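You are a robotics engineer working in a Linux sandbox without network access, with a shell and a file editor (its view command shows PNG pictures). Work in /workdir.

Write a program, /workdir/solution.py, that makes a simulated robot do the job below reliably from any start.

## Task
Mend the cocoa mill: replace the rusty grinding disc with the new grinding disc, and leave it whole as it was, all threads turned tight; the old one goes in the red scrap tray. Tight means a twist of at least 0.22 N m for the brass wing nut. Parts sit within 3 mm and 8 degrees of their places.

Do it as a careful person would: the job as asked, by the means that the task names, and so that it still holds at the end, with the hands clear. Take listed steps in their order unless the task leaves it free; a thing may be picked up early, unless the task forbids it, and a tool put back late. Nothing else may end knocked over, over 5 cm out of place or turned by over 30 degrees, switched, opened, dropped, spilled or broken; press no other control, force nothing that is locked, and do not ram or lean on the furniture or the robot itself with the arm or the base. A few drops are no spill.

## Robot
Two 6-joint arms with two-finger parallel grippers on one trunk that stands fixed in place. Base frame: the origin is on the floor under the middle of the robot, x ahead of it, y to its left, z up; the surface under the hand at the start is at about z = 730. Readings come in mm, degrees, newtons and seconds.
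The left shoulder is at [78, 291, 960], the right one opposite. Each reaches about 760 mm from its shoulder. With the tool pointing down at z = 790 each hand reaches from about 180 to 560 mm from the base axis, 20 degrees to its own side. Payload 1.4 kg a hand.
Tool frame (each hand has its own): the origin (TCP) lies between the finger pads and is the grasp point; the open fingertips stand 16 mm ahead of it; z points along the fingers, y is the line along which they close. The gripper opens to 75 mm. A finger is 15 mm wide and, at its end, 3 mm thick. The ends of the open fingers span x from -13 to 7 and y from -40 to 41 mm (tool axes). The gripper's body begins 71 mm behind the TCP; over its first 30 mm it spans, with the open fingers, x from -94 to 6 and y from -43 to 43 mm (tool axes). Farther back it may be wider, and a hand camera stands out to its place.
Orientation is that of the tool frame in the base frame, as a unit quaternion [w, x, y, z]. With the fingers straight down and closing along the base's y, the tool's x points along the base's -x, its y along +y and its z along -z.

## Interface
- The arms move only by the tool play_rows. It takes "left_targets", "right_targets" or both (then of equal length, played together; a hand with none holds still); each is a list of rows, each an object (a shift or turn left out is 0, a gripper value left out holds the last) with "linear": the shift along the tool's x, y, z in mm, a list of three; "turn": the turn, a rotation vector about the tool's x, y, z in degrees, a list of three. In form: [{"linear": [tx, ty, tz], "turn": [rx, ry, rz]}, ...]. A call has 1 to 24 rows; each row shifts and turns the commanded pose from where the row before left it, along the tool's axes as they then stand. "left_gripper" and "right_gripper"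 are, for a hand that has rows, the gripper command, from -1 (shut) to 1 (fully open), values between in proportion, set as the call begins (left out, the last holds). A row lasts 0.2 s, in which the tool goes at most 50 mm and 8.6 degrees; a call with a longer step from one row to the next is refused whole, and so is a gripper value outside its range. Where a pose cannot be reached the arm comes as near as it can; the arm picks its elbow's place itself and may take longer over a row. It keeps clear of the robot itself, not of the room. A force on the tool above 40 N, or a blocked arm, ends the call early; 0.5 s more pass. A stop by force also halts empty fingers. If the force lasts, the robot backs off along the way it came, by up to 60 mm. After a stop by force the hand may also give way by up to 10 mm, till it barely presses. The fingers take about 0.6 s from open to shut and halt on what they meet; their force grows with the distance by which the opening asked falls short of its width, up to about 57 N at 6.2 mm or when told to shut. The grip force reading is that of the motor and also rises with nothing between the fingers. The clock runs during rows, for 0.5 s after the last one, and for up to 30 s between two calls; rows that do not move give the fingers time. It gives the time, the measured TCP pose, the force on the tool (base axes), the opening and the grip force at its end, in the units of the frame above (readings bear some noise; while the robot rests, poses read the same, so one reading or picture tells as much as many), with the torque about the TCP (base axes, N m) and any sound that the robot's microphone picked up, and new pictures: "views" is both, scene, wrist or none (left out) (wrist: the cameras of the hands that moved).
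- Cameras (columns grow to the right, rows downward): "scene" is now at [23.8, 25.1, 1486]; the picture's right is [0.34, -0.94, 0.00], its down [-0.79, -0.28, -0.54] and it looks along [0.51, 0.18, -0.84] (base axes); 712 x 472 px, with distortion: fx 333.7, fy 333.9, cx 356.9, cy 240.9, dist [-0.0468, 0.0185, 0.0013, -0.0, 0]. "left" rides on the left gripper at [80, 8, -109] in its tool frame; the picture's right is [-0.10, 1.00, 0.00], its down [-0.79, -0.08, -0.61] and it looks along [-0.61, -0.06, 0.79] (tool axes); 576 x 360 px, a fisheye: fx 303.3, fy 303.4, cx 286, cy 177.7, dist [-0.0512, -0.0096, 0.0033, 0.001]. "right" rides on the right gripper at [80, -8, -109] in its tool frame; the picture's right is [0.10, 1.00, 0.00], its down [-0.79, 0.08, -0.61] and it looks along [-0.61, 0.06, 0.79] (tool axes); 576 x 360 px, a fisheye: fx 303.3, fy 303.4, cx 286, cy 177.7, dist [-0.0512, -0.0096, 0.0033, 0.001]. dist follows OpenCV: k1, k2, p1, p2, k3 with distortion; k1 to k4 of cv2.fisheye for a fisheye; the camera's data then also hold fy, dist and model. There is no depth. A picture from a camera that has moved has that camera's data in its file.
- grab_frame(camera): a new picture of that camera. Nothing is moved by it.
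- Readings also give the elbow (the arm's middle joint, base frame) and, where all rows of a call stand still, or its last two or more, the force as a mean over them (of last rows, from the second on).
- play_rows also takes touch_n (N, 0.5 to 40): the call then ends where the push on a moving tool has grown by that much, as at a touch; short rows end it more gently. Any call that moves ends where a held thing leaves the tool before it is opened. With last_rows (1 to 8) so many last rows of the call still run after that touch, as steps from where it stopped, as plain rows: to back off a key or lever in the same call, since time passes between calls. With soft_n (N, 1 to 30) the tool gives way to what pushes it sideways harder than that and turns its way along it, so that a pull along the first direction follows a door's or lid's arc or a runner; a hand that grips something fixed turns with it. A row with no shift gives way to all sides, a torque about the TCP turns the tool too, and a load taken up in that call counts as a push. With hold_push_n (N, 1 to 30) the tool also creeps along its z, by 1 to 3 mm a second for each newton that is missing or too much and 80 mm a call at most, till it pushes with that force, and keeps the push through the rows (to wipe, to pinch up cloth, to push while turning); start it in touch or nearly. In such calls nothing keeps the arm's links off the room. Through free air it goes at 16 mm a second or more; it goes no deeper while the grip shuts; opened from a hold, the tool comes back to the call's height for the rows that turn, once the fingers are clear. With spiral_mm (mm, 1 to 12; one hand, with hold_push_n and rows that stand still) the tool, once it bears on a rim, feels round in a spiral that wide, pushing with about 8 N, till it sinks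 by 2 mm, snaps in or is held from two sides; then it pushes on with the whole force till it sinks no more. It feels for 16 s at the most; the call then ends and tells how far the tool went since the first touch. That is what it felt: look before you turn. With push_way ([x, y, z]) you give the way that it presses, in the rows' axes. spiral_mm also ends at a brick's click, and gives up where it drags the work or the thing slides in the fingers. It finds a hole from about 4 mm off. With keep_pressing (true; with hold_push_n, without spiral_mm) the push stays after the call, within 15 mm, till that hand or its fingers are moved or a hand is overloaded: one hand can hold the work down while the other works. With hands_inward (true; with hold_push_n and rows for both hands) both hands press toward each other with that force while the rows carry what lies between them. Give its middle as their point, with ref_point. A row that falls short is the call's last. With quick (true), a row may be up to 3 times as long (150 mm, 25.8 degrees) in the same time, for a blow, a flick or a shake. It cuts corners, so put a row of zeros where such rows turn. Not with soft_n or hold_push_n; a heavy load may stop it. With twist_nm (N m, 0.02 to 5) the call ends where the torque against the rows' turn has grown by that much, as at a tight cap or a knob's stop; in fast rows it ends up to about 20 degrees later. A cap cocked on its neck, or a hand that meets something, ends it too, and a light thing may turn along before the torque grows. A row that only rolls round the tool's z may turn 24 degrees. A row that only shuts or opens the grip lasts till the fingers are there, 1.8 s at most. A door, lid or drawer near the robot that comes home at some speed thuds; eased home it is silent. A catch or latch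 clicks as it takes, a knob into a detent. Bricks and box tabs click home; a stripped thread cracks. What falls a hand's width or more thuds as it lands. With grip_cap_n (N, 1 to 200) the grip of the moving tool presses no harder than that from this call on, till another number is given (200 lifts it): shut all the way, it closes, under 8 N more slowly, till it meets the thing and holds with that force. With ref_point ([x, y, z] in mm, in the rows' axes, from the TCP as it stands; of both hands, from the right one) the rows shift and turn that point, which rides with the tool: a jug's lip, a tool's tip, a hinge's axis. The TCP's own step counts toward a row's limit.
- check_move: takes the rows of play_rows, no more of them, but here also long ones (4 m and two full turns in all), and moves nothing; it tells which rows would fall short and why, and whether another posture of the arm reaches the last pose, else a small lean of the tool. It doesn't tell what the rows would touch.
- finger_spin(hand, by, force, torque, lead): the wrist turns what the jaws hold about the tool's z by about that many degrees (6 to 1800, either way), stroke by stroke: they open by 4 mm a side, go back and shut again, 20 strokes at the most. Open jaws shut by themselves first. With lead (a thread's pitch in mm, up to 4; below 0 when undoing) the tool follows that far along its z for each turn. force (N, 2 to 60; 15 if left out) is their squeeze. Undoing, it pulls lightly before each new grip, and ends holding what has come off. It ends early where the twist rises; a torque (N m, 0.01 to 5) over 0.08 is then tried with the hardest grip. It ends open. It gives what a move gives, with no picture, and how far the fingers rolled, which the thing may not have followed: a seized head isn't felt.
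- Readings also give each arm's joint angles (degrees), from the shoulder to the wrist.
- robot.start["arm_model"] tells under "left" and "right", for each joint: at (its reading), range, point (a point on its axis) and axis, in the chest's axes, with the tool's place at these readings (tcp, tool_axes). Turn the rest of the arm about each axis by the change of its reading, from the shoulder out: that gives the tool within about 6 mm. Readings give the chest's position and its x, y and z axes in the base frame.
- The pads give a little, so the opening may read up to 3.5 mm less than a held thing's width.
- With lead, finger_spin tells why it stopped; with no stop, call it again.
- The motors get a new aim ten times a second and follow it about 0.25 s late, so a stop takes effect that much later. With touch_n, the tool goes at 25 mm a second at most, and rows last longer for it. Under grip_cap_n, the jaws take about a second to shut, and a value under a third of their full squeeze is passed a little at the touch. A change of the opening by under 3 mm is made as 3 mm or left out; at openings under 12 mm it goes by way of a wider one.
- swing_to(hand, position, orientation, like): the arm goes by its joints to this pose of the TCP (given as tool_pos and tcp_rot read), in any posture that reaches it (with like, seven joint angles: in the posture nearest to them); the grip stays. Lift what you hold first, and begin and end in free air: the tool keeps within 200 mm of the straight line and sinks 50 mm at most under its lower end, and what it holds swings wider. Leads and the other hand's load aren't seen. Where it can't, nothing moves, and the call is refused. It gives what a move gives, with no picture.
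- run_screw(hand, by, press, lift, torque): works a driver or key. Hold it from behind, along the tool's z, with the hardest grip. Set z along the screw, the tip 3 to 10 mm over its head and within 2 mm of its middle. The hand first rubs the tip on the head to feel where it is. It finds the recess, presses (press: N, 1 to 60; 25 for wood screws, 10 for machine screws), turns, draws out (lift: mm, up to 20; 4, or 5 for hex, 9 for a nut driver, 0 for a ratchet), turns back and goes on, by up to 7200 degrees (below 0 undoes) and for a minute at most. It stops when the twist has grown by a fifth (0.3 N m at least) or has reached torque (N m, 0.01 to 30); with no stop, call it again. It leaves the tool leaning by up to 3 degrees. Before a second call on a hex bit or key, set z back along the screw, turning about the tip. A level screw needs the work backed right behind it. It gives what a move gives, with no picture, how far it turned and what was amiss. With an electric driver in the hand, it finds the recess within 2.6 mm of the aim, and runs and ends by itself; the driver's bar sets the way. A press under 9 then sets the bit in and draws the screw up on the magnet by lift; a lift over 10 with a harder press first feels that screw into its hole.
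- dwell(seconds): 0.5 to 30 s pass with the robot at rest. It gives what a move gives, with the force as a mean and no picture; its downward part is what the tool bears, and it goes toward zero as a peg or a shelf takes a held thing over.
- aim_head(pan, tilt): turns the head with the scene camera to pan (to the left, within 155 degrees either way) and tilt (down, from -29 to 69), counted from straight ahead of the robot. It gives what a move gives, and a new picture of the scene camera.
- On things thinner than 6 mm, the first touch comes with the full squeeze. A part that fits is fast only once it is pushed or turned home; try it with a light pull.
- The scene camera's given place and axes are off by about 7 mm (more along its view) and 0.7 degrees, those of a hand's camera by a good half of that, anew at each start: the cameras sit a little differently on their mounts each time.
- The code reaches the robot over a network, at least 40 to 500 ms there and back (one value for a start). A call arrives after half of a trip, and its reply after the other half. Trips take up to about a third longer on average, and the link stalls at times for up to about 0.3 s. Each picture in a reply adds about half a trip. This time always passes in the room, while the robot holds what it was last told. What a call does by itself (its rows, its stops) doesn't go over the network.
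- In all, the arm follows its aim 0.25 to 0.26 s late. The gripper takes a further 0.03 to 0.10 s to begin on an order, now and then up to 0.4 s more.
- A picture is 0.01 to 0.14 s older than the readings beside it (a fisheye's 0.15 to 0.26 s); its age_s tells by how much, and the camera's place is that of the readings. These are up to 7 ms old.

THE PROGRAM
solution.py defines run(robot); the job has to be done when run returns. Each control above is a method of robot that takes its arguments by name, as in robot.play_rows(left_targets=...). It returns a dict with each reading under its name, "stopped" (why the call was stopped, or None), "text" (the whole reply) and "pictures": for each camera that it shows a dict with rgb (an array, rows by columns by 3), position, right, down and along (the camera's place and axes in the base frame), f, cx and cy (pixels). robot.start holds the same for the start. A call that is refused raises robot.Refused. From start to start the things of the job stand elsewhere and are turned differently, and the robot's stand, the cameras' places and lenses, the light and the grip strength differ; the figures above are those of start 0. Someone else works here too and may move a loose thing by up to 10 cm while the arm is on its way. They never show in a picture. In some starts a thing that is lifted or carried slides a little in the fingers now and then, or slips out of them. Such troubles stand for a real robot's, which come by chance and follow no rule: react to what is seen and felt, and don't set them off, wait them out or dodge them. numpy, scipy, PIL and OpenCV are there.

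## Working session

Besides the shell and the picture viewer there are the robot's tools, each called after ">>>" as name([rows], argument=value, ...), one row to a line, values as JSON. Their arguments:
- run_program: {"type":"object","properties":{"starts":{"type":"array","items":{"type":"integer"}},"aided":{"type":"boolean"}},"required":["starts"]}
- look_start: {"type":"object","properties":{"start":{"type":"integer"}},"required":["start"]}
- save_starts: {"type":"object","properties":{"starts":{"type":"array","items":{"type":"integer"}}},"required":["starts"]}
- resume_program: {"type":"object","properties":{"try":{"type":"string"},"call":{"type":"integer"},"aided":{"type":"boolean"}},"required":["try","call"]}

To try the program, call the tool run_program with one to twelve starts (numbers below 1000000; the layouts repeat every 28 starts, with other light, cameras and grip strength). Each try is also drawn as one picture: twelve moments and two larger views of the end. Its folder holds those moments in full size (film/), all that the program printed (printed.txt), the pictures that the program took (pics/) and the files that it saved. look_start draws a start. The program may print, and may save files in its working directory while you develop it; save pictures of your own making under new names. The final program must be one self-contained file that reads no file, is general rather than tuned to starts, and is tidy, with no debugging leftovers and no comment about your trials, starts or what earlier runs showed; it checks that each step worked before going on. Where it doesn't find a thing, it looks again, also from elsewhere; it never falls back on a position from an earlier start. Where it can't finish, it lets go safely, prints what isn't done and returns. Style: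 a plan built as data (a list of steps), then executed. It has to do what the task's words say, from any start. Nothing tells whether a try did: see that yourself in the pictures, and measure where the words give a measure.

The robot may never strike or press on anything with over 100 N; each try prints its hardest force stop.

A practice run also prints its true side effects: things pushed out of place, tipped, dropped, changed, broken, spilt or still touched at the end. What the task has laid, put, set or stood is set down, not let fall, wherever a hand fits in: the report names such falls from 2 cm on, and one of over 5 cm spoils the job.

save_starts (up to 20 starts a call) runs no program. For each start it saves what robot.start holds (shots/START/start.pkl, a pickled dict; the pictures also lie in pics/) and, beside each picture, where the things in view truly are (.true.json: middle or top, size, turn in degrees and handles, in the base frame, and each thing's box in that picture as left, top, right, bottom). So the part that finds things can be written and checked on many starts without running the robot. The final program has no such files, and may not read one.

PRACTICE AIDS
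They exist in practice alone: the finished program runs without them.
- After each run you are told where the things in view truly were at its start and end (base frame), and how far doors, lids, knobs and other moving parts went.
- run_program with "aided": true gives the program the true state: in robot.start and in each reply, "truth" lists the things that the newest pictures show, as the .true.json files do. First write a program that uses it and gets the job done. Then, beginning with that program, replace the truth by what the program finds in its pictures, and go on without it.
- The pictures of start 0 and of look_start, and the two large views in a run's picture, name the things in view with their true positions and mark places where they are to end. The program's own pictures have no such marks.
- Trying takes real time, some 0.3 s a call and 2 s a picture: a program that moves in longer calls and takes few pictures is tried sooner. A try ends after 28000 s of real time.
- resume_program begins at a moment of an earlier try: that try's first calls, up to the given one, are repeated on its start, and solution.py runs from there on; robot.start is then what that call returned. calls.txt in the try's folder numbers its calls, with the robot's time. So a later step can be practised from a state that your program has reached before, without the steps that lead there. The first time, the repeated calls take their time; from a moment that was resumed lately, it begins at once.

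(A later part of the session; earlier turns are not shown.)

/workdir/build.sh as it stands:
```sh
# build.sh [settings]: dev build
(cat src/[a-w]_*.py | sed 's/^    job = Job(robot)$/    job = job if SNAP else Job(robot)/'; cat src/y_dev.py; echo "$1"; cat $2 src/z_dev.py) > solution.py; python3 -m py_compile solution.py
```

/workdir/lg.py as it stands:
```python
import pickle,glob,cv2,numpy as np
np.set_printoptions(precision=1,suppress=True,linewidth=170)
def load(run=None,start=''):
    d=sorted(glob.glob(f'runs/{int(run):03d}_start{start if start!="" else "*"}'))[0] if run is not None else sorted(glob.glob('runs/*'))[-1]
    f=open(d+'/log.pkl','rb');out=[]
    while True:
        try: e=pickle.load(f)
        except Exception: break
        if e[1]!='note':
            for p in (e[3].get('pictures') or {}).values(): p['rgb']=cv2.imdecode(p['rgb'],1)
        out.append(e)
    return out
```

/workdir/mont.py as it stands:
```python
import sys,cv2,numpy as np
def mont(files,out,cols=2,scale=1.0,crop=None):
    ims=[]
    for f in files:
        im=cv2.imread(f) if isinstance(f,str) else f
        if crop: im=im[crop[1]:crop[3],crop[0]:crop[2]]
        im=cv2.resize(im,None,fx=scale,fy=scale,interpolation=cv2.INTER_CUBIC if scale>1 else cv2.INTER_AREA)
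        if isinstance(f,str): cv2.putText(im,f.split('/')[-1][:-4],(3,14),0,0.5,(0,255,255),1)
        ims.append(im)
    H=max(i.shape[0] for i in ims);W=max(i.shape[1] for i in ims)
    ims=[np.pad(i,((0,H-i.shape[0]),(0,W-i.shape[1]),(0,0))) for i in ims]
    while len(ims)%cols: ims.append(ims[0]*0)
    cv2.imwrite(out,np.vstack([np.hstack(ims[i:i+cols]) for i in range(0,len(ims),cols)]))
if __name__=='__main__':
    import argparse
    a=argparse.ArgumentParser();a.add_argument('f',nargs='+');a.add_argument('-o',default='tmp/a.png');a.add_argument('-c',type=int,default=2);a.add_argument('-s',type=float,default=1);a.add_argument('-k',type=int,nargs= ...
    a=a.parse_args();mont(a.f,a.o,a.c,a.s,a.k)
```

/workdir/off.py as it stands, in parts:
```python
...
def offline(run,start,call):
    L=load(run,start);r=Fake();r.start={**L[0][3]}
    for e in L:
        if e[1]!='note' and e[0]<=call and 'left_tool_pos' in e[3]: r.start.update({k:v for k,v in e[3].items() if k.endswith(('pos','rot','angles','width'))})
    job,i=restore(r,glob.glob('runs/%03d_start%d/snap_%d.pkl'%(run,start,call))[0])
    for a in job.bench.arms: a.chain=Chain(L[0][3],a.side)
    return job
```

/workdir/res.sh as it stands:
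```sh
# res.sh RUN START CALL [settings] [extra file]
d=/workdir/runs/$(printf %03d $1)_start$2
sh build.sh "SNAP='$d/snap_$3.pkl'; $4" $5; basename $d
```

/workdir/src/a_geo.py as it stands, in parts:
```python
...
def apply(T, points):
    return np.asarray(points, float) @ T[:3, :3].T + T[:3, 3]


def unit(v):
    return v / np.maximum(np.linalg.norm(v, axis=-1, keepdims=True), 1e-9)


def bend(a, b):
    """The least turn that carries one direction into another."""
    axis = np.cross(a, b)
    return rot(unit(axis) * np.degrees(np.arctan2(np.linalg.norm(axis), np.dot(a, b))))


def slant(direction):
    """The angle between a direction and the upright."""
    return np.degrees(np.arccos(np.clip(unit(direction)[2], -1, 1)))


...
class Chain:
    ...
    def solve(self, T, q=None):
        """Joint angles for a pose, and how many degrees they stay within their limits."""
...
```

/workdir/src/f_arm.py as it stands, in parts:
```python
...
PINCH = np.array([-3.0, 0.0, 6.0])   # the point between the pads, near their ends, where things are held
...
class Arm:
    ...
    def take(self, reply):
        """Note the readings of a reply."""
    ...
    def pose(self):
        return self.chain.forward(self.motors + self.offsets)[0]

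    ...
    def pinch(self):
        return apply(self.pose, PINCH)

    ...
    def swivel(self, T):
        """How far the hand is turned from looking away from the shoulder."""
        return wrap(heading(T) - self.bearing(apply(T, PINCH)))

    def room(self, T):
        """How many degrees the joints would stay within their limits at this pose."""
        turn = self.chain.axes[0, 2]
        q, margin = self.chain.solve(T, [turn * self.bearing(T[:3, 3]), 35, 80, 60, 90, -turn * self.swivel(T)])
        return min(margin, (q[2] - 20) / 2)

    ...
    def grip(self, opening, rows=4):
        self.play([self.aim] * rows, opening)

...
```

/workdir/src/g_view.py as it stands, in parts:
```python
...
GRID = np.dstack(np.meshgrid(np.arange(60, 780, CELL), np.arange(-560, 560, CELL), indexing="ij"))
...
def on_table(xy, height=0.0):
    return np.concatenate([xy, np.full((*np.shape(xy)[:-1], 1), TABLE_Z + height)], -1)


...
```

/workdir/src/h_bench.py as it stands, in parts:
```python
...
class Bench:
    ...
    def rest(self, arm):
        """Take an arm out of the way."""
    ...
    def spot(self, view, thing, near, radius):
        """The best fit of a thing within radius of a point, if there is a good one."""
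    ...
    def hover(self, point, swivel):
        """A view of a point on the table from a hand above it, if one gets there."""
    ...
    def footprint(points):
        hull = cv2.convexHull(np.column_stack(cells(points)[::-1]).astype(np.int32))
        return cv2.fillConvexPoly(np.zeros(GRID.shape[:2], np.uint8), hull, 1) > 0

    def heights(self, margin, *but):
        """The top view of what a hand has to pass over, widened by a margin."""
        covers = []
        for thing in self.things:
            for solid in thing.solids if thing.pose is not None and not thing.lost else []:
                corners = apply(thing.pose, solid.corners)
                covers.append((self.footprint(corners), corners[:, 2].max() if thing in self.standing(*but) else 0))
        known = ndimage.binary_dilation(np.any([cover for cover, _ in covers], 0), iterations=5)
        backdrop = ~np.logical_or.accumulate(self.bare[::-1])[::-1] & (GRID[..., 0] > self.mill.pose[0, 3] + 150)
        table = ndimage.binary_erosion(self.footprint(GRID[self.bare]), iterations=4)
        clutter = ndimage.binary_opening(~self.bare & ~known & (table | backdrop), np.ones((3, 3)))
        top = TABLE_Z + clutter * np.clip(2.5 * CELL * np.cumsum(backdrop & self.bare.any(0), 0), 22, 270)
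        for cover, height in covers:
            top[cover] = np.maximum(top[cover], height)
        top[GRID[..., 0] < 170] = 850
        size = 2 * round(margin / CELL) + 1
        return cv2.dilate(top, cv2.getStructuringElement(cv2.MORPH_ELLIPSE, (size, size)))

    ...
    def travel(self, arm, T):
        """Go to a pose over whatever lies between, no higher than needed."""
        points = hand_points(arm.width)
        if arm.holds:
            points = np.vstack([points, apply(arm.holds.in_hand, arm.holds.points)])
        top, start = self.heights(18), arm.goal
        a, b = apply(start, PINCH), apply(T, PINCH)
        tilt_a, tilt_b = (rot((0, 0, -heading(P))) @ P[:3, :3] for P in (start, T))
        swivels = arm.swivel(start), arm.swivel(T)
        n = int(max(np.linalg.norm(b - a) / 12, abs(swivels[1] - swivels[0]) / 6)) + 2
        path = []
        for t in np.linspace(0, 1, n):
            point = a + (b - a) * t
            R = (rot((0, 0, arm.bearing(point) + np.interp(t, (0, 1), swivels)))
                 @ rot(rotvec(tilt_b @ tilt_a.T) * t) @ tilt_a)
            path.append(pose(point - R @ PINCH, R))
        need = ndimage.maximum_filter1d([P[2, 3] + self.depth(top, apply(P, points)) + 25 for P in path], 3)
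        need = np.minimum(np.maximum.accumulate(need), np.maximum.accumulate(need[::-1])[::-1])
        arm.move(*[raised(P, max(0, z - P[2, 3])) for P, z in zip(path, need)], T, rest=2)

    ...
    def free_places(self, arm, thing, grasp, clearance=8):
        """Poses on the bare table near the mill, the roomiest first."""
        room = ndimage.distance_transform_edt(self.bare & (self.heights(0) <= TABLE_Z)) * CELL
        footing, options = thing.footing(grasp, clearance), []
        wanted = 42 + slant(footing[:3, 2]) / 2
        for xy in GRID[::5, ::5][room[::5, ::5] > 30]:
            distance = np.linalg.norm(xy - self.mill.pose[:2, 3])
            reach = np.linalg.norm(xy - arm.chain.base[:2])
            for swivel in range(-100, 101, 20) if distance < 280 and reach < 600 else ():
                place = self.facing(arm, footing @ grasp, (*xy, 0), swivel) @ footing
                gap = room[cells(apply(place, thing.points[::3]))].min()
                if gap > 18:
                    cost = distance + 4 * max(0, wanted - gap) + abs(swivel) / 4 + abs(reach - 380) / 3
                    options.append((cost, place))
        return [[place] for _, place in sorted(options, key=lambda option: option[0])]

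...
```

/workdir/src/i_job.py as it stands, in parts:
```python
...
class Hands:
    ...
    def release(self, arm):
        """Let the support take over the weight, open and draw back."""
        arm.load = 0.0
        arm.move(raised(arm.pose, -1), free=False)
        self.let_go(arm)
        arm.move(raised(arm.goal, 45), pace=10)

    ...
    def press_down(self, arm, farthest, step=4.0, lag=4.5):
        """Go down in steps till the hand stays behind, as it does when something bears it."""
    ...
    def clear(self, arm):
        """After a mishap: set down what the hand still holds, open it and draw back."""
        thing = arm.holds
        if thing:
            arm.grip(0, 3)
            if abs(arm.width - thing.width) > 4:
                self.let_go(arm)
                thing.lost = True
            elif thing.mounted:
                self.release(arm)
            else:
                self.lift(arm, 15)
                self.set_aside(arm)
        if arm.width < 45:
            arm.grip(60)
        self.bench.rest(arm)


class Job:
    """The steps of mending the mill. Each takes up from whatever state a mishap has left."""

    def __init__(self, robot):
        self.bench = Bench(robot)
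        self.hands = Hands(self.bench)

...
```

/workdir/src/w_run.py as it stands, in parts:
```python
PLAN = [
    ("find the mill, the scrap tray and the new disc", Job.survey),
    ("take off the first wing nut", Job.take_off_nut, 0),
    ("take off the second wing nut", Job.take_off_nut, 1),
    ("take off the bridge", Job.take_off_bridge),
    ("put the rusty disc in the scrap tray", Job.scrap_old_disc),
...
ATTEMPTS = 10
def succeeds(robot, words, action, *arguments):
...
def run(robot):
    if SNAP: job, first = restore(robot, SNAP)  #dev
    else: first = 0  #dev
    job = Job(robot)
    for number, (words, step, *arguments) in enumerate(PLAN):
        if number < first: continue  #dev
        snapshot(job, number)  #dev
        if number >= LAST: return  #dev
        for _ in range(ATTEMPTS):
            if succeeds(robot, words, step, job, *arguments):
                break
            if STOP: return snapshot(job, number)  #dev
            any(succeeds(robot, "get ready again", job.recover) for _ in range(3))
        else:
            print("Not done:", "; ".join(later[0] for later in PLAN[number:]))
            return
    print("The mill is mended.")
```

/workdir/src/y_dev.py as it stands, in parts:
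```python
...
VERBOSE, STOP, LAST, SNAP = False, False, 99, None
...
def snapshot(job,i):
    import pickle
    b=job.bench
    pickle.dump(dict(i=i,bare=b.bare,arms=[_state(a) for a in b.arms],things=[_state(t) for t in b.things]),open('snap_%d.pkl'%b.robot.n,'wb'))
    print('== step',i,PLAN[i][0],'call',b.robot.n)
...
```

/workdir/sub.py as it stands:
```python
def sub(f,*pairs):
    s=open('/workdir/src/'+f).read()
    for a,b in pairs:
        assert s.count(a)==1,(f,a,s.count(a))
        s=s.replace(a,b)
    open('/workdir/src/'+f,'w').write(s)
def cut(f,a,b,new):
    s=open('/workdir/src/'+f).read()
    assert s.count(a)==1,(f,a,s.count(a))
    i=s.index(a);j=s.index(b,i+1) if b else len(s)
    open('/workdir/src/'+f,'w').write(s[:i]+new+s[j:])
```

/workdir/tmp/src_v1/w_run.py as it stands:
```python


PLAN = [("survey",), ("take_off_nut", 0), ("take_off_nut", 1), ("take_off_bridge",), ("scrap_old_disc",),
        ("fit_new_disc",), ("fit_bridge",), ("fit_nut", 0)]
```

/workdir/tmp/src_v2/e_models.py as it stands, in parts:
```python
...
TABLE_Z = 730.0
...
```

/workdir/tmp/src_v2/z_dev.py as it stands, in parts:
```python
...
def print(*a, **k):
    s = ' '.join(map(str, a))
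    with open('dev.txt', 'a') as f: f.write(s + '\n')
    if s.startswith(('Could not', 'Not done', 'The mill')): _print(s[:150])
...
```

```bash
cd /workdir && cp -r src tmp/src_v3 && cat > tmp/e5.py <<'EOF'
import sys; sys.path.insert(0,'/workdir')
from sub import sub,cut
sub('src/h_bench.py',("self.footprint(GRID[self.bare]), iterations=4)","self.footprint(GRID[self.bare]), iterations=7)"),
 ("""                    cost = distance + 4 * max(0, wanted - gap) + abs(swivel) / 4 + abs(reach - 380) / 3
""","""                    cost = (distance + 4 * max(0, wanted - gap) + abs(swivel) / 4 + abs(reach - 380) / 3
                            + max(0, 340 - xy[0]) / 2)
"""))
sub('src/i_job.py',("""        if arm.width < 45:
            arm.grip(60)
        self.bench.rest(arm)
""","""        if arm.width < 45:
            arm.grip(60)
        self.bench.rest(arm)

    def abandon(self, arm):
        \"\"\"Set what the hand holds down on the spot.\"\"\"
        if arm.holds and not arm.holds.mounted:
            self.press_down(arm, arm.pinch[2] - TABLE_Z + 20)
        if arm.holds:
            self.release(arm)
"""))
cut('src/w_run.py',"        for _ in range(ATTEMPTS):","    print(\"The mill is mended.\")",
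"""        for attempt in range(ATTEMPTS):
            ready = attempt == 0 or succeeds(robot, "get ready again", job.recover)
            if ready and succeeds(robot, words, step, job, *arguments):
                break
            if STOP: return snapshot(job, number)  #dev
        else:
            for arm in job.bench.arms:
                succeeds(robot, "let go", job.hands.abandon, arm)
            print("Not done:", "; ".join(later[0] for later in PLAN[number:]))
            return
""")
EOF
cat sub.py; python3 tmp/e5.py; tail -28 src/w_run.py; ls runs | tail -20
```

```text
def sub(f,*pairs):
    s=open('/workdir/src/'+f).read()
    for a,b in pairs:
        assert s.count(a)==1,(f,a,s.count(a))
        s=s.replace(a,b)
    open('/workdir/src/'+f,'w').write(s)
def cut(f,a,b,new):
    s=open('/workdir/src/'+f).read()
    assert s.count(a)==1,(f,a,s.count(a))
    i=s.index(a);j=s.index(b,i+1) if b else len(s)
    open('/workdir/src/'+f,'w').write(s[:i]+new+s[j:])

def succeeds(robot, words, action, *arguments):
    try:
        action(*arguments)
        return True
    except (Trouble, robot.Refused) as trouble:
        print(f"Could not {words}: {trouble}")
        print('   at call', robot.n); _tb.print_exc(limit=-4, file=_sys.stdout) if VERBOSE else 0  #dev
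        return False


def run(robot):
    if SNAP: job, first = restore(robot, SNAP)  #dev
    else: first = 0  #dev
    job = Job(robot)
    for number, (words, step, *arguments) in enumerate(PLAN):
        if number < first: continue  #dev
        snapshot(job, number)  #dev
        if number >= LAST: return  #dev
        for _ in range(ATTEMPTS):
            if succeeds(robot, words, step, job, *arguments):
                break
            if STOP: return snapshot(job, number)  #dev
            any(succeeds(robot, "get ready again", job.recover) for _ in range(3))
        else:
            print("Not done:", "; ".join(later[0] for later in PLAN[number:]))
            return
    print("The mill is mended.")
012_start3
013_start3
014_start3
015_start3
016_start3
017_start0
017_start14
017_start21
017_start5
018_start10
018_start11
018_start14
018_start4
018_start5
018_start6
018_start7
018_start8
019_start7
020_start7
021_start7Traceback (most recent call last):
  File "/workdir/tmp/e5.py", line 3, in <module>
    sub('src/h_bench.py',("self.footprint(GRID[self.bare]), iterations=4)","self.footprint(GRID[self.bare]), iterations=7)"),
    ~~~^^^^^^^^^^^^^^^^^^^^^^^^^^^^^^^^^^^^^^^^^^^^^^^^^^^^^^^^^^^^^^^^^^^^^^^^^^^^^^^^^^^^^^^^^^^^^^^^^^^^^^^^^^^^^^^^^^^^^^
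     ("""                    cost = distance + 4 * max(0, wanted - gap) + abs(swivel) / 4 + abs(reach - 380) / 3
     ^^^^^^^^^^^^^^^^^^^^^^^^^^^^^^^^^^^^^^^^^^^^^^^^^^^^^^^^^^^^^^^^^^^^^^^^^^^^^^^^^^^^^^^^^^^^^^^^^^^^^^^^^^^
    ""","""                    cost = (distance + 4 * max(0, wanted - gap) + abs(swivel) / 4 + abs(reach - 380) / 3
    ^^^^^^^^^^^^^^^^^^^^^^^^^^^^^^^^^^^^^^^^^^^^^^^^^^^^^^^^^^^^^^^^^^^^^^^^^^^^^^^^^^^^^^^^^^^^^^^^^^^^^^^^^^^^^^^
                                + max(0, 340 - xy[0]) / 2)
                                ^^^^^^^^^^^^^^^^^^^^^^^^^^
    """))
    ^^^^^
  File "/workdir/sub.py", line 2, in sub
    s=open('/workdir/src/'+f).read()
      ~~~~^^^^^^^^^^^^^^^^^^^
FileNotFoundError: [Errno 2] No such file or directory: '/workdir/src/src/h_bench.py'
```

```bash
cd /workdir && sed -i "s#'src/#'#g" tmp/e5.py && python3 tmp/e5.py && tail -22 src/w_run.py && ls runs/018_start5/snap* runs/018_start8/snap* && tail -12 runs/018_start5/dev.txt | cut -c1-170; tail -5 runs/018_start8/dev.txt | cut -c1-170
```

```text
        return False


def run(robot):
    if SNAP: job, first = restore(robot, SNAP)  #dev
    else: first = 0  #dev
    job = Job(robot)
    for number, (words, step, *arguments) in enumerate(PLAN):
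        if number < first: continue  #dev
        snapshot(job, number)  #dev
        if number >= LAST: return  #dev
        for attempt in range(ATTEMPTS):
            ready = attempt == 0 or succeeds(robot, "get ready again", job.recover)
            if ready and succeeds(robot, words, step, job, *arguments):
                break
            if STOP: return snapshot(job, number)  #dev
        else:
            for arm in job.bench.arms:
                succeeds(robot, "let go", job.hands.abandon, arm)
            print("Not done:", "; ".join(later[0] for later in PLAN[number:]))
            return
    print("The mill is mended.")
runs/018_start5/snap_0.pkl
runs/018_start5/snap_10.pkl
runs/018_start5/snap_153.pkl
runs/018_start5/snap_289.pkl
runs/018_start5/snap_319.pkl
runs/018_start5/snap_355.pkl
runs/018_start8/snap_0.pkl
runs/018_start8/snap_10.pkl
runs/018_start8/snap_143.pkl
runs/018_start8/snap_281.pkl
runs/018_start8/snap_336.pkl
runs/018_start8/snap_374.pkl
runs/018_start8/snap_446.pkl
  review second wing nut 0.66
 take new disc right swivel 0 lean 10 [ 555.5 -225.9  730. ]
  spot new disc 0.74 0.33 [ 551.  -221.   729.9]
Could not put the new disc on the spindle: the new disc is not to be seen where it was
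   at call 444
  review scrap tray 0.87
  review rusty disc 0.72
  review new disc 0.58
  review bridge 0.68
  review first wing nut 0.66
  review second wing nut 0.65
Not done: put the new disc on the spindle; put the bridge back; screw on the first wing nut; screw on the second wing nut; check that the first wing nut is still tight; d
  spot bridge 0.77 0.37 [ 629.3 -414.2  730.9]
  spot bridge 0.78 0.37 [ 695.1 -345.7  727.9]
Could not get ready again: the bridge is not to be seen
   at call 701
Not done: put the bridge back; screw on the first wing nut; screw on the second wing nut; check that the first wing nut is still tight; draw back and look the work over
```

```bash
cd /workdir && sh res.sh 18 5 355 "LAST=6"
```

```text
018_start5
```

>>> resume_program(try="018_start5", call=355, aided=true)

```text
start 5: the program ran to its end; ended at 969 s after 78 calls; force stops 0; side effects: none; picture: runs/022_start5/film.png
truly, at the start (base frame, mm): new grinding disc middle [574.0, -252.0, 742.0], turned 30.0 degrees; mill bridge middle [440.0, -139.0, 819.0], turned -90.0 degrees; brass wing nut middle [440.0, -75.0, 830.0], turned -90.0 degrees; brass wing nut middle [440.0, -203.0, 830.0], turned -90.0 degrees; rusty grinding disc middle [440.0, -139.0, 788.0], turned -90.0 degrees; red scrap tray top [440.0, 36.0, 734.0], turned -90.0 degrees; quince paste middle [340.0, -369.0, 739.0], turned 174.0 degrees; red scrap tray middle [440.0, 36.0, 741.0], turned -90.0 degrees; amaranth bar middle [480.0, -379.0, 739.0], turned -173.0 degrees; pink gift box left inner wall middle [370.0, -446.0, 731.0], turned to 0.0 degrees (shut 90.0, open 0.0); pink gift box left wall top middle [370.0, -474.0, 731.0], turned to 0.0 degrees (shut 90.0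, open 0.0); pink gift box left outer wall middle [370.0, -502.0, 731.0], turned to -0.0 degrees (shut 90.0, open 0.0); pink gift box left front ear middle [292.0, -507.0, 731.0], turned to -0.0 degrees (shut 90.0, open 0.0); pink gift box left back ear middle [448.0, -507.0, 731.0], turned to 0.0 degrees (shut 90.0, open 0.0); pink gift box left lid wing middle [530.0, -517.0, 731.0], turned to 0.0 degrees (shut 90.0, open 0.0); pink gift box middle [370.0, -614.0, 731.0], turned -90.0 degrees
truly, at the end (base frame, mm): new grinding disc middle [440.0, -139.0, 788.0], turned 94.0 degrees; mill bridge middle [396.0, -290.0, 753.0], turned -4.0 degrees; brass wing nut middle [328.0, -137.0, 741.0], turned -61.0 degrees; brass wing nut middle [325.0, -65.0, 741.0], turned -49.0 degrees; rusty grinding disc middle [443.0, 38.0, 746.0], turned -71.0 degrees; red scrap tray top [440.0, 36.0, 734.0], turned -90.0 degrees; red scrap tray middle [440.0, 36.0, 741.0], turned -90.0 degrees; amaranth bar middle [480.0, -379.0, 739.0], turned -173.0 degrees; quince paste middle [340.0, -369.0, 739.0], turned 174.0 degrees; pink gift box left inner wall middle [370.0, -446.0, 731.0], turned to 0.0 degrees (shut 90.0, open 0.0); cocoa mill leaflet middle [780.0, -97.0, 863.0], turned -85.0 degrees; pink gift box left wall top middle [370.0, -474.0, 731.0], turned to 0.0 degrees (shut 90.0, open 0.0); pink gift box left back ear middle [448.0, -507.0, 731.0], turned to 0.0 degrees (shut 90.0, open 0.0); pink gift box left outer wall middle [370.0, -502.0, 731.0], turned to -0.0 degrees (shut 90.0, open 0.0); pink gift box left lid wing middle [530.0, -517.0, 731.0], turned to 0.0 degrees (shut 90.0, open 0.0); pink gift box left front ear middle [292.0, -507.0, 731.0], turned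 to -0.0 degrees (shut 90.0, open 0.0)
truly, parts that move: pink gift box left inner wall turns from 90 (shut) to 0 (open) degrees: 0 at the start, 0 to 0 on the way, 0 at the end; pink gift box left wall top turns from 90 (shut) to 0 (open) degrees: 0 at the start, 0 to 0 on the way, 0 at the end; pink gift box left outer wall turns from 90 (shut) to 0 (open) degrees: -0 at the start, -0 to -0 on the way, -0 at the end; pink gift box left front ear turns from 90 (shut) to 0 (open) degrees: -0 at the start, -0 to -0 on the way, -0 at the end; pink gift box left back ear turns from 90 (shut) to 0 (open) degrees: 0 at the start, 0 to 0 on the way, 0 at the end; pink gift box left lid wing turns from 90 (shut) to 0 (open) degrees: 0 at the start, 0 to 0 on the way, 0 at the end; pink gift box front wall turns from 90 (shut) to 0 (open) degrees: 0 at the start, 0 to 0 on the way, 0 at the end; pink gift box back wall turns from 90 (shut) to 0 (open) degrees: -0 at the start, -0 to -0 on the way, -0 at the end
Could not put the new disc on the spindle: stopped in row 9 (right hand): the held thing left the tool; the commanded pose is now the measured one
```

```bash
cd /workdir && cut -c1-190 runs/022_start5/dev.txt
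```

```text
== step 5 put the new disc on the spindle call 355
 take 362 new disc right swivel 0 lean 17 [ 581.6 -252.4  730. ] 
Could not put the new disc on the spindle: stopped in row 9 (right hand): the held thing left the tool; the commanded pose is now the measured one
   at call 375
  review scrap tray 0.87
  review rusty disc 0.72
  review bridge 0.68
  review first wing nut 0.67
  review second wing nut 0.65
  hunt 386 new disc [ 532.4 -202.1  839.4] | 1.08 0.62 1988 0.30 [ 545.3 -220.2  740.5] tilt 11 True
 take 393 new disc right swivel -0 lean 10 [ 545.3 -220.2  740.5] askew 11
  419 offered [-0.1  0.2 58.9] tilt [-0.3  0.1] yaw 85.3 F [ 0.8 -0.2  4.5] Tz 0.05
  425 turned [-0.2 -0.3 54.5] tilt [ 0.  -0.6] yaw 65.4 F [ 1.1  0.6 -2.1] Tz 0.07
  429 home [-0.5 -0.9 47.4] tilt [-0.5 -0.1] yaw 65.2 F [-0.5 -1.7  9.5] Tz 0.19
== step 6 put the bridge back call 433
```

```bash
cd /workdir && sh res.sh 18 8 281 "LAST=7"
```

```text
018_start8
```

>>> resume_program(try="018_start8", call=281, aided=true)

```text
start 8: the program ran to its end; ended at 1046 s after 256 calls; force stops 0; side effects: none; picture: runs/023_start8/film.png
truly, at the start (base frame, mm): new grinding disc middle [508.0, -231.0, 742.0], turned -14.0 degrees; mill bridge middle [390.0, -89.0, 819.0], turned -90.0 degrees; brass wing nut middle [390.0, -25.0, 830.0], turned -90.0 degrees; brass wing nut middle [390.0, -153.0, 830.0], turned -90.0 degrees; rusty grinding disc middle [390.0, -89.0, 788.0], turned -90.0 degrees; red scrap tray top [390.0, 86.0, 734.0], turned -90.0 degrees; red scrap tray middle [390.0, 86.0, 741.0], turned -90.0 degrees; quince paste middle [290.0, -319.0, 739.0], turned 174.0 degrees; amaranth bar middle [430.0, -329.0, 739.0], turned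 -173.0 degrees; pink gift box left inner wall middle [320.0, -396.0, 731.0], turned to 0.0 degrees (shut 90.0, open 0.0); pink gift box left wall top middle [320.0, -424.0, 731.0], turned to 0.0 degrees (shut 90.0, open 0.0); pink gift box left outer wall middle [320.0, -452.0, 731.0], turned to -0.0 degrees (shut 90.0, open 0.0); pink gift box left front ear middle [242.0, -457.0, 731.0], turned to -0.0 degrees (shut 90.0, open 0.0); pink gift box left back ear middle [398.0, -457.0, 731.0], turned to 0.0 degrees (shut 90.0, open 0.0); pink gift box left lid wing middle [480.0, -467.0, 731.0], turned to 0.0 degrees (shut 90.0, open 0.0)
truly, at the end (base frame, mm): new grinding disc middle [390.0, -89.0, 788.0], turned 4.0 degrees; mill bridge middle [390.0, -89.0, 819.0], turned 89.0 degrees; brass wing nut middle [277.0, -50.0, 741.0], turned 139.0 degrees; brass wing nut middle [268.0, 19.0, 741.0], turned -33.0 degrees; rusty grinding disc middle [392.0, 89.0, 746.0], turned -73.0 degrees; red scrap tray top [390.0, 86.0, 734.0], turned -90.0 degrees; red scrap tray middle [390.0, 86.0, 741.0], turned -90.0 degrees; amaranth bar middle [430.0, -329.0, 739.0], turned -173.0 degrees; quince paste middle [290.0, -319.0, 739.0], turned 174.0 degrees; cocoa mill leaflet middle [721.0, -83.0, 863.0], turned -94.0 degrees; pink gift box left inner wall middle [320.0, -396.0, 731.0], turned to 0.0 degrees (shut 90.0, open 0.0); pink gift box left wall top middle [320.0, -424.0, 731.0], turned to 0.0 degrees (shut 90.0, open 0.0); pink gift box left outer wall middle [320.0, -452.0, 731.0], turned to -0.0 degrees (shut 90.0, open 0.0); pink gift box left back ear middle [398.0, -457.0, 731.0], turned to 0.0 degrees (shut 90.0, open 0.0); pink gift box left lid wing middle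 [480.0, -467.0, 731.0], turned to 0.0 degrees (shut 90.0, open 0.0); pink gift box left front ear middle [242.0, -457.0, 731.0], turned to -0.0 degrees (shut 90.0, open 0.0)
truly, parts that move: pink gift box left inner wall turns from 90 (shut) to 0 (open) degrees: 0 at the start, 0 to 0 on the way, 0 at the end; pink gift box left wall top turns from 90 (shut) to 0 (open) degrees: 0 at the start, 0 to 0 on the way, 0 at the end; pink gift box left outer wall turns from 90 (shut) to 0 (open) degrees: -0 at the start, -0 to -0 on the way, -0 at the end; pink gift box left front ear turns from 90 (shut) to 0 (open) degrees: -0 at the start, -0 to -0 on the way, -0 at the end; pink gift box left back ear turns from 90 (shut) to 0 (open) degrees: 0 at the start, 0 to 0 on the way, 0 at the end; pink gift box left lid wing turns from 90 (shut) to 0 (open) degrees: 0 at the start, 0 to 0 on the way, 0 at the end; pink gift box front wall turns from 90 (shut) to 0 (open) degrees: 0 at the start, 0 to 0 on the way, 0 at the end; pink gift box back wall turns from 90 (shut) to 0 (open) degrees: -0 at the start, -0 to -0 on the way, -0 at the end
Could not take off the bridge: stopped in row 13 (right hand): the held thing left the tool; the commanded pose is now the measured one
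Could not put the bridge back: a pose is out of reach
```

```bash
cd /workdir && cut -c1-190 runs/023_start8/dev.txt
```

```text
== step 3 take off the bridge call 281
 take 288 bridge right swivel -33 lean 10 [390.9 -82.1 796. ] 
Could not take off the bridge: stopped in row 13 (right hand): the held thing left the tool; the commanded pose is now the measured one
   at call 301
  review scrap tray 0.89
  review new disc 0.70
  review first wing nut 0.71
  review second wing nut 0.72
  hunt 312 bridge [ 365.8 -177.3  829.5] | 1.16 0.68 2339 0.61 [ 351.4 -169.   746.9] tilt 100 True
== step 4 put the rusty disc in the scrap tray call 312
 take 322 rusty disc right swivel 0 lean 17 [390.9 -82.1 776. ] 
 lowered rusty disc [ 2.3  3.1 -0.6] [ 2.1  2.8 13.4] tilt 0 lean 18
== step 5 put the new disc on the spindle call 353
 take 361 new disc right swivel 0 lean 10 [ 510.1 -223.2  730. ] 
  383 offered [-0.4 -0.4 60.3] tilt [-0.3 -0.1] yaw 73.1 F [0.8 0.4 4.2] Tz 0.05
  387 turned [-0.4 -0.1 60.2] tilt [-0.4 -0.3] yaw 61.9 F [ 0.5 -0.8  6.5] Tz 0.11
  398 offered [-0.3 -0.3 60.2] tilt [ 0.2 -0.1] yaw 67.8 F [ 0.1 -1.   5.7] Tz 0.01
  403 turned [-0.2 -0.1 59.8] tilt [-0.4 -0.5] yaw 52.6 F [2.9 1.3 9.5] Tz 0.08
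  414 offered [-1.9 -0.3 60.9] tilt [-0.  -0.3] yaw 58.7 F [-0.7 -0.3  5.8] Tz -0.03
  421 turned [-0.2 -0.1 59.1] tilt [-0.6 -0.5] yaw 34.6 F [0.6 0.2 7.5] Tz 0.03
  430 offered [-0.2 -0.2 59.4] tilt [-0.  -0.2] yaw 40.9 F [0.4 0.6 4. ] Tz -0.04
  437 turned [-0.7 -0.4 47.2] tilt [-0.3  0.4] yaw 17.5 F [3.  1.7 0.8] Tz 0.11
  440 home [-0.6 -0.4 47.2] tilt [-0.4  0.5] yaw 17.6 F [ 1.4  1.3 11.4] Tz 0.11
== step 6 put the bridge back call 444
 take 459 bridge right swivel 41 lean 17 [ 351.4 -169.   746.9] askew 100
 lowered bridge [ 4.4 -1.2 -3.4] [ 4.4 -1.8 10.8] tilt 20 lean 50
Could not put the bridge back: a pose is out of reach
   at call 487
  review scrap tray 0.89
  review rusty disc 0.74
  review first wing nut 0.72
  review second wing nut 0.73
  hunt 496 bridge [ 499.4 -278.2  730. ] | 1.23 0.73 3465 0.81 [ 498.7 -277.8  734. ] tilt 0 True
 take 503 bridge right swivel 79 lean 10 [ 498.7 -277.8  730. ] 
  526 offered [ 1.1  0.1 89.9] tilt [ 0.1 -0.4] yaw -0.2 F [ 0.3 -1.3 -0.5] Tz 0.05
  533 home [ 1.3 -0.2 65.4] tilt [0.3 0.6] yaw -0.2 F [ 1.6 -0.2 11. ] Tz 0.01
== step 7 screw on the first wing nut call 537
```

```bash
cd /workdir && cat t21.py off.py; python3 t21.py 23 8 480 490 | cut -c1-200
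```

```text
import sys
from lg import *
run,start,a,b=map(int,sys.argv[1:5]);names=sys.argv[5:] 
L=load(run,start)
for e in L:
    if a<=e[0]<=b:
        if e[1]=='note':
            print('      note',e[3]['say'],e[3]['jump']);continue
        r=e[3];kw=e[2]
        side='left' if 'left_targets' in kw or kw.get('camera')=='left' or kw.get('hand')=='left' else 'right'
        n=len(kw.get(side+'_targets',[]))
        s='%d %s %s n=%d t=%.1f'%(e[0],e[1][:5],side[0],n,r.get('clock',0))
        if side+'_tool_pos' in r: s+=' %s w%.1f g%.0f F%s'%(np.array(r[side+'_tool_pos']),r[side+'_width'],r[side+'_gripper_force'],np.array(r[side+'_contact_force']))
        if r.get('stopped'): s+=' STOP '+r['stopped'][:60]
        for t in r.get('truth') or []:
            if any(k in t['name'] for k in names): s+=' | '+str({k:v for k,v in t.items() if k in('middle','turn')})
        print(s)
import pickle,glob,re,sys
src=''.join(open(f).read() for f in sorted(glob.glob('src/[a-y]_*.py')))
exec(src)
from lg import *
from mont import mont
class Fake:
    class Refused(Exception): pass
    def check_move(s,**k): return {'text':''}
    def note(s,*a,**k): pass
def offline(run,start,call):
    L=load(run,start);r=Fake();r.start={**L[0][3]}
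    for e in L:
        if e[1]!='note' and e[0]<=call and 'left_tool_pos' in e[3]: r.start.update({k:v for k,v in e[3].items() if k.endswith(('pos','rot','angles','width'))})
    job,i=restore(r,glob.glob('runs/%03d_start%d/snap_%d.pkl'%(run,start,call))[0])
    for a in job.bench.arms: a.chain=Chain(L[0][3],a.side)
    return job
480 play_ r n=3 t=948.3 [ 497.  -272.9  783.8] w23.0 g50 F[-5.1  3.6  0. ]
481 play_ r n=3 t=949.6 [ 495.8 -273.1  779.5] w23.0 g50 F[-5.7  4.1 -0.9]
482 play_ r n=3 t=950.8 [ 496.5 -273.2  776.2] w23.0 g50 F[-5.6  3.6  1.8]
483 play_ r n=3 t=952.0 [ 496.9 -273.4  775.7] w23.0 g50 F[-6.4  3.3  2.3]
484 play_ r n=2 t=953.0 [ 497.2 -275.3  776.2] w23.0 g50 F[-1.1  1.1 -1.7]
485 play_ r n=4 t=954.6 [ 498.1 -276.   776.8] w45.1 g0 F[-2.   0.7 -0.8]
486 play_ r n=6 t=956.4 [ 494.9 -274.8  816.6] w45.1 g0 F[ 5.9 -2.3 -2.5]
487 check r n=1 t=0.0
488 play_ r n=24 t=962.1 [ 277.8 -386.4  942.1] w45.1 g0 F[ 4.4 -0.1  1.7]
489 play_ r n=6 t=963.9 [ 249.8 -402.3  955. ] w45.1 g0 F[ 3.9 -0.9  2.4]
490 swing r n=0 t=964.7 [ 252.  -399.7  951.8] w45.1 g0 F[-4.7  1.1 -4.2]
```

View /workdir/runs/023_start8/film.png

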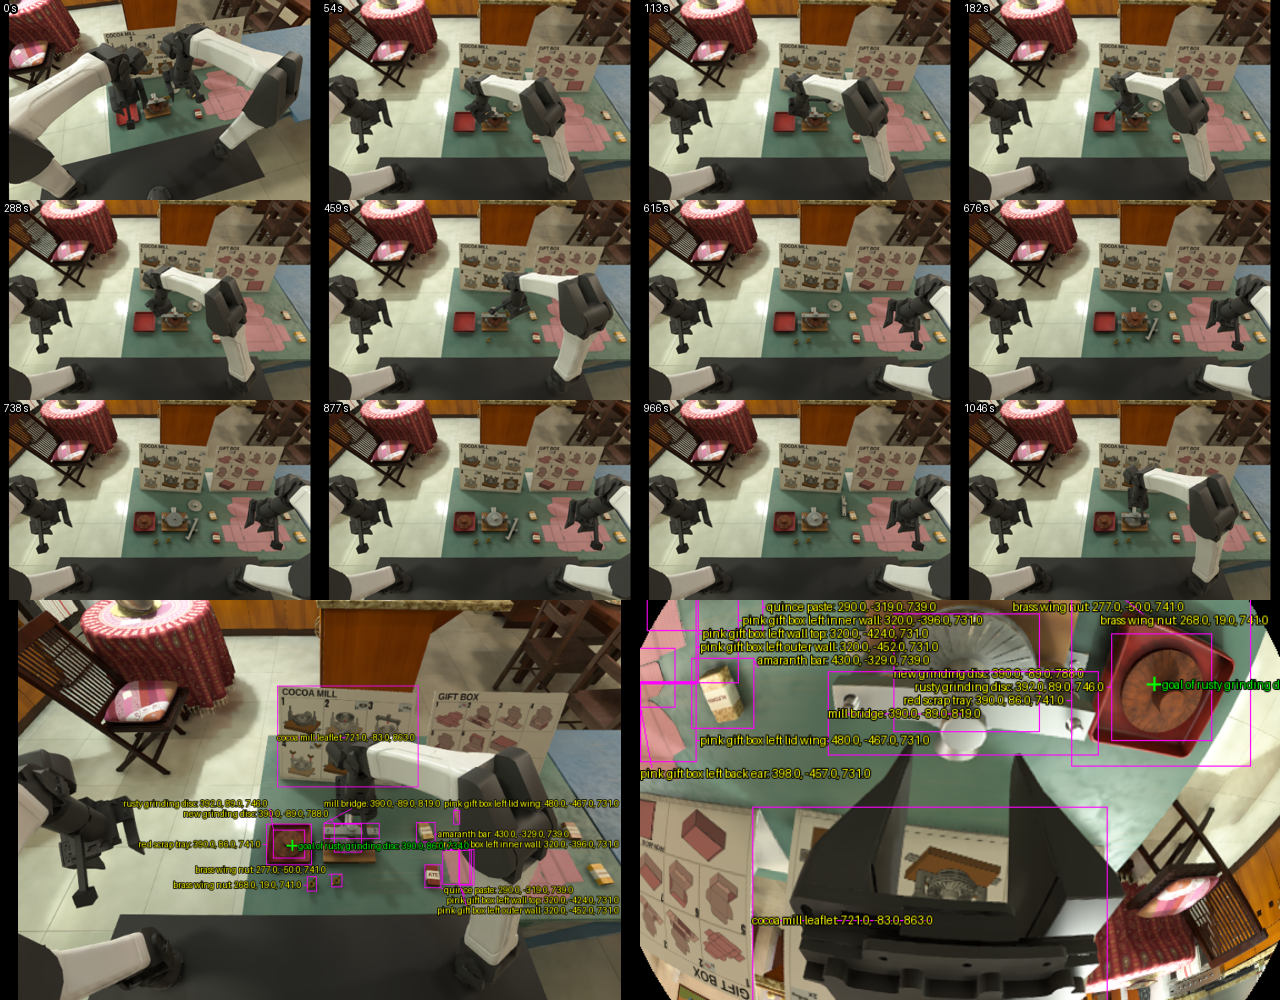

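```bash
cd /workdir && cat > t27.py <<'EOF'
from off import *
np.set_printoptions(precision=1,suppress=True,linewidth=170)
job=offline(23,8,444);b=job.bench;L=load(23,8)
e=[e for e in L if e[0]==486 and e[1]!='note'][0]
arm=b.arms[1];arm.take(e[3]);arm.goal=arm.pose;arm.aim=arm.read
b.bridge.lost=True
print(arm.pinch,arm.swivel(arm.goal),slant(-arm.goal[:3,2]),arm.motors,arm.room(arm.goal))
def mv(*poses,**k):
    q=arm.motors
    for T in poses:
        q,m=arm.chain.solve(T,q);print(apply(T,PINCH),'sw %.0f lean %.0f m %.0f'%(arm.swivel(T),slant(-T[:3,2]),m),q)
    raise SystemExit
arm.move=mv
b.rest=lambda a:None
b.hover(on_table(np.array([499.4,-278.2])),0)
EOF
python3 t27.py
```

```text
[ 497.4 -270.5  805.9] -101.45214162345269 49.61251058712187 [-17.2  55.7  82.9  51.6  41.5  76.2] 30.205668062819413
[ 497.4 -270.5  805.9] sw -101 lean 50 m 34 [-16.9  57.7  80.4  53.5  41.4  75.8]
[ 497.5 -271.   810.3] sw -96 lean 47 m 25 [-16.   60.4  71.9  63.1  45.4  69.7]
[ 497.6 -271.4  814.7] sw -90 lean 44 m 17 [-14.9  63.2  63.3  71.5  49.4  64.5]
[ 497.8 -271.9  819. ] sw -84 lean 41 m 9 [-13.7  66.2  54.6  78.9  53.5  59.9]
[ 497.9 -272.3  823.4] sw -78 lean 38 m 2 [-12.4  69.5  45.5  85.8  57.5  55.7]
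[ 498.  -272.8  827.7] sw -72 lean 35 m -5 [-11.   73.4  35.1  92.8  61.5  51.8]
[ 498.1 -273.2  832.1] sw -66 lean 32 m -15 [ -9.6  80.7  18.  102.6  65.3  48.1]
[ 498.2 -273.7  836.4] sw -60 lean 29 m -83 [ -8.3  87.   15.  111.7  68.9  44.9]
[ 498.3 -274.1  840.8] sw -54 lean 26 m -196 [ -7.1 101.3  15.  493.6  71.7  42.3]
[ 498.5 -274.6  845.1] sw -48 lean 23 m -583 [ -7.4 156.5  40.  921.6  71.8  39.6]
[ 498.6 -275.   849.5] sw -42 lean 20 m -264 [  -4.1    5.3  152.4 1420.2   77.6   32. ]
[ 498.7 -275.5  853.9] sw -36 lean 18 m -166 [  -2.8   93.8   15.  1926.2   81.2   29.6]
[ 498.8 -275.9  858.2] sw -30 lean 15 m -542 [  -2.6  159.1   15.  2364.8   81.8   25.9]
[ 498.9 -276.4  862.6] sw -24 lean 12 m -74 [  -0.3   79.3   15.  2627.5   86.1   20.3]
[ 499.  -276.8  866.9] sw -18 lean 9 m -2529 [   0.7   70.2   21.1 2617.2   87.8   15.5]
[ 499.2 -277.3  871.3] sw -12 lean 6 m -2521 [   1.6   62.3   34.7 2608.7   89.    10.6]
[ 499.3 -277.7  875.6] sw -6 lean 3 m -2515 [   2.3   56.9   43.3 2602.7   89.8    5.4]
[ 499.4 -278.2  880. ] sw 0 lean 0 m -2509 [   2.9   52.2   50.5 2597.3   90.     0. ]
[ 499.4 -278.2  880. ] sw 0 lean 0 m -2509 [   2.9   52.2   50.5 2597.3   90.     0. ]
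```

```bash
cd /workdir && cat > tmp/e6.py <<'EOF'
import sys; sys.path.insert(0,'/workdir')
from sub import sub,cut
sub('h_bench.py',("""            path.append(pose(point - R @ PINCH, R))
""","""            R = bend(R[:, 2], unit((1 - t) * start[:3, 2] + t * T[:3, 2])) @ R
            path.append(pose(point - R @ PINCH, R))
"""))
EOF
python3 tmp/e6.py; python3 t27.py | awk 'NR%3==1'; sh build.sh ""
```

```text
[ 497.4 -270.5  805.9] -101.45214162345269 49.61251058712187 [-17.2  55.7  82.9  51.6  41.5  76.2] 30.205668062819413
[ 497.6 -271.4  814.7] sw -95 lean 44 m 34 [-15.8  54.9  79.6  54.1  46.4  70.2]
[ 498.  -272.8  827.7] sw -81 lean 36 m 31 [-13.4  51.6  76.5  56.5  54.7  58.7]
[ 498.3 -274.1  840.8] sw -61 lean 26 m 27 [-10.1  49.7  71.4  60.5  63.7  44.5]
[ 498.7 -275.5  853.9] sw -39 lean 17 m 22 [-5.9 49.3 64.8 65.6 72.9 29.2]
[ 499.  -276.8  866.9] sw -19 lean 8 m 17 [-1.4 50.3 57.6 71.4 81.9 14.2]
[ 499.4 -278.2  880. ] sw 0 lean 0 m 11 [ 2.9 52.2 50.5 77.3 90.   0. ]
```

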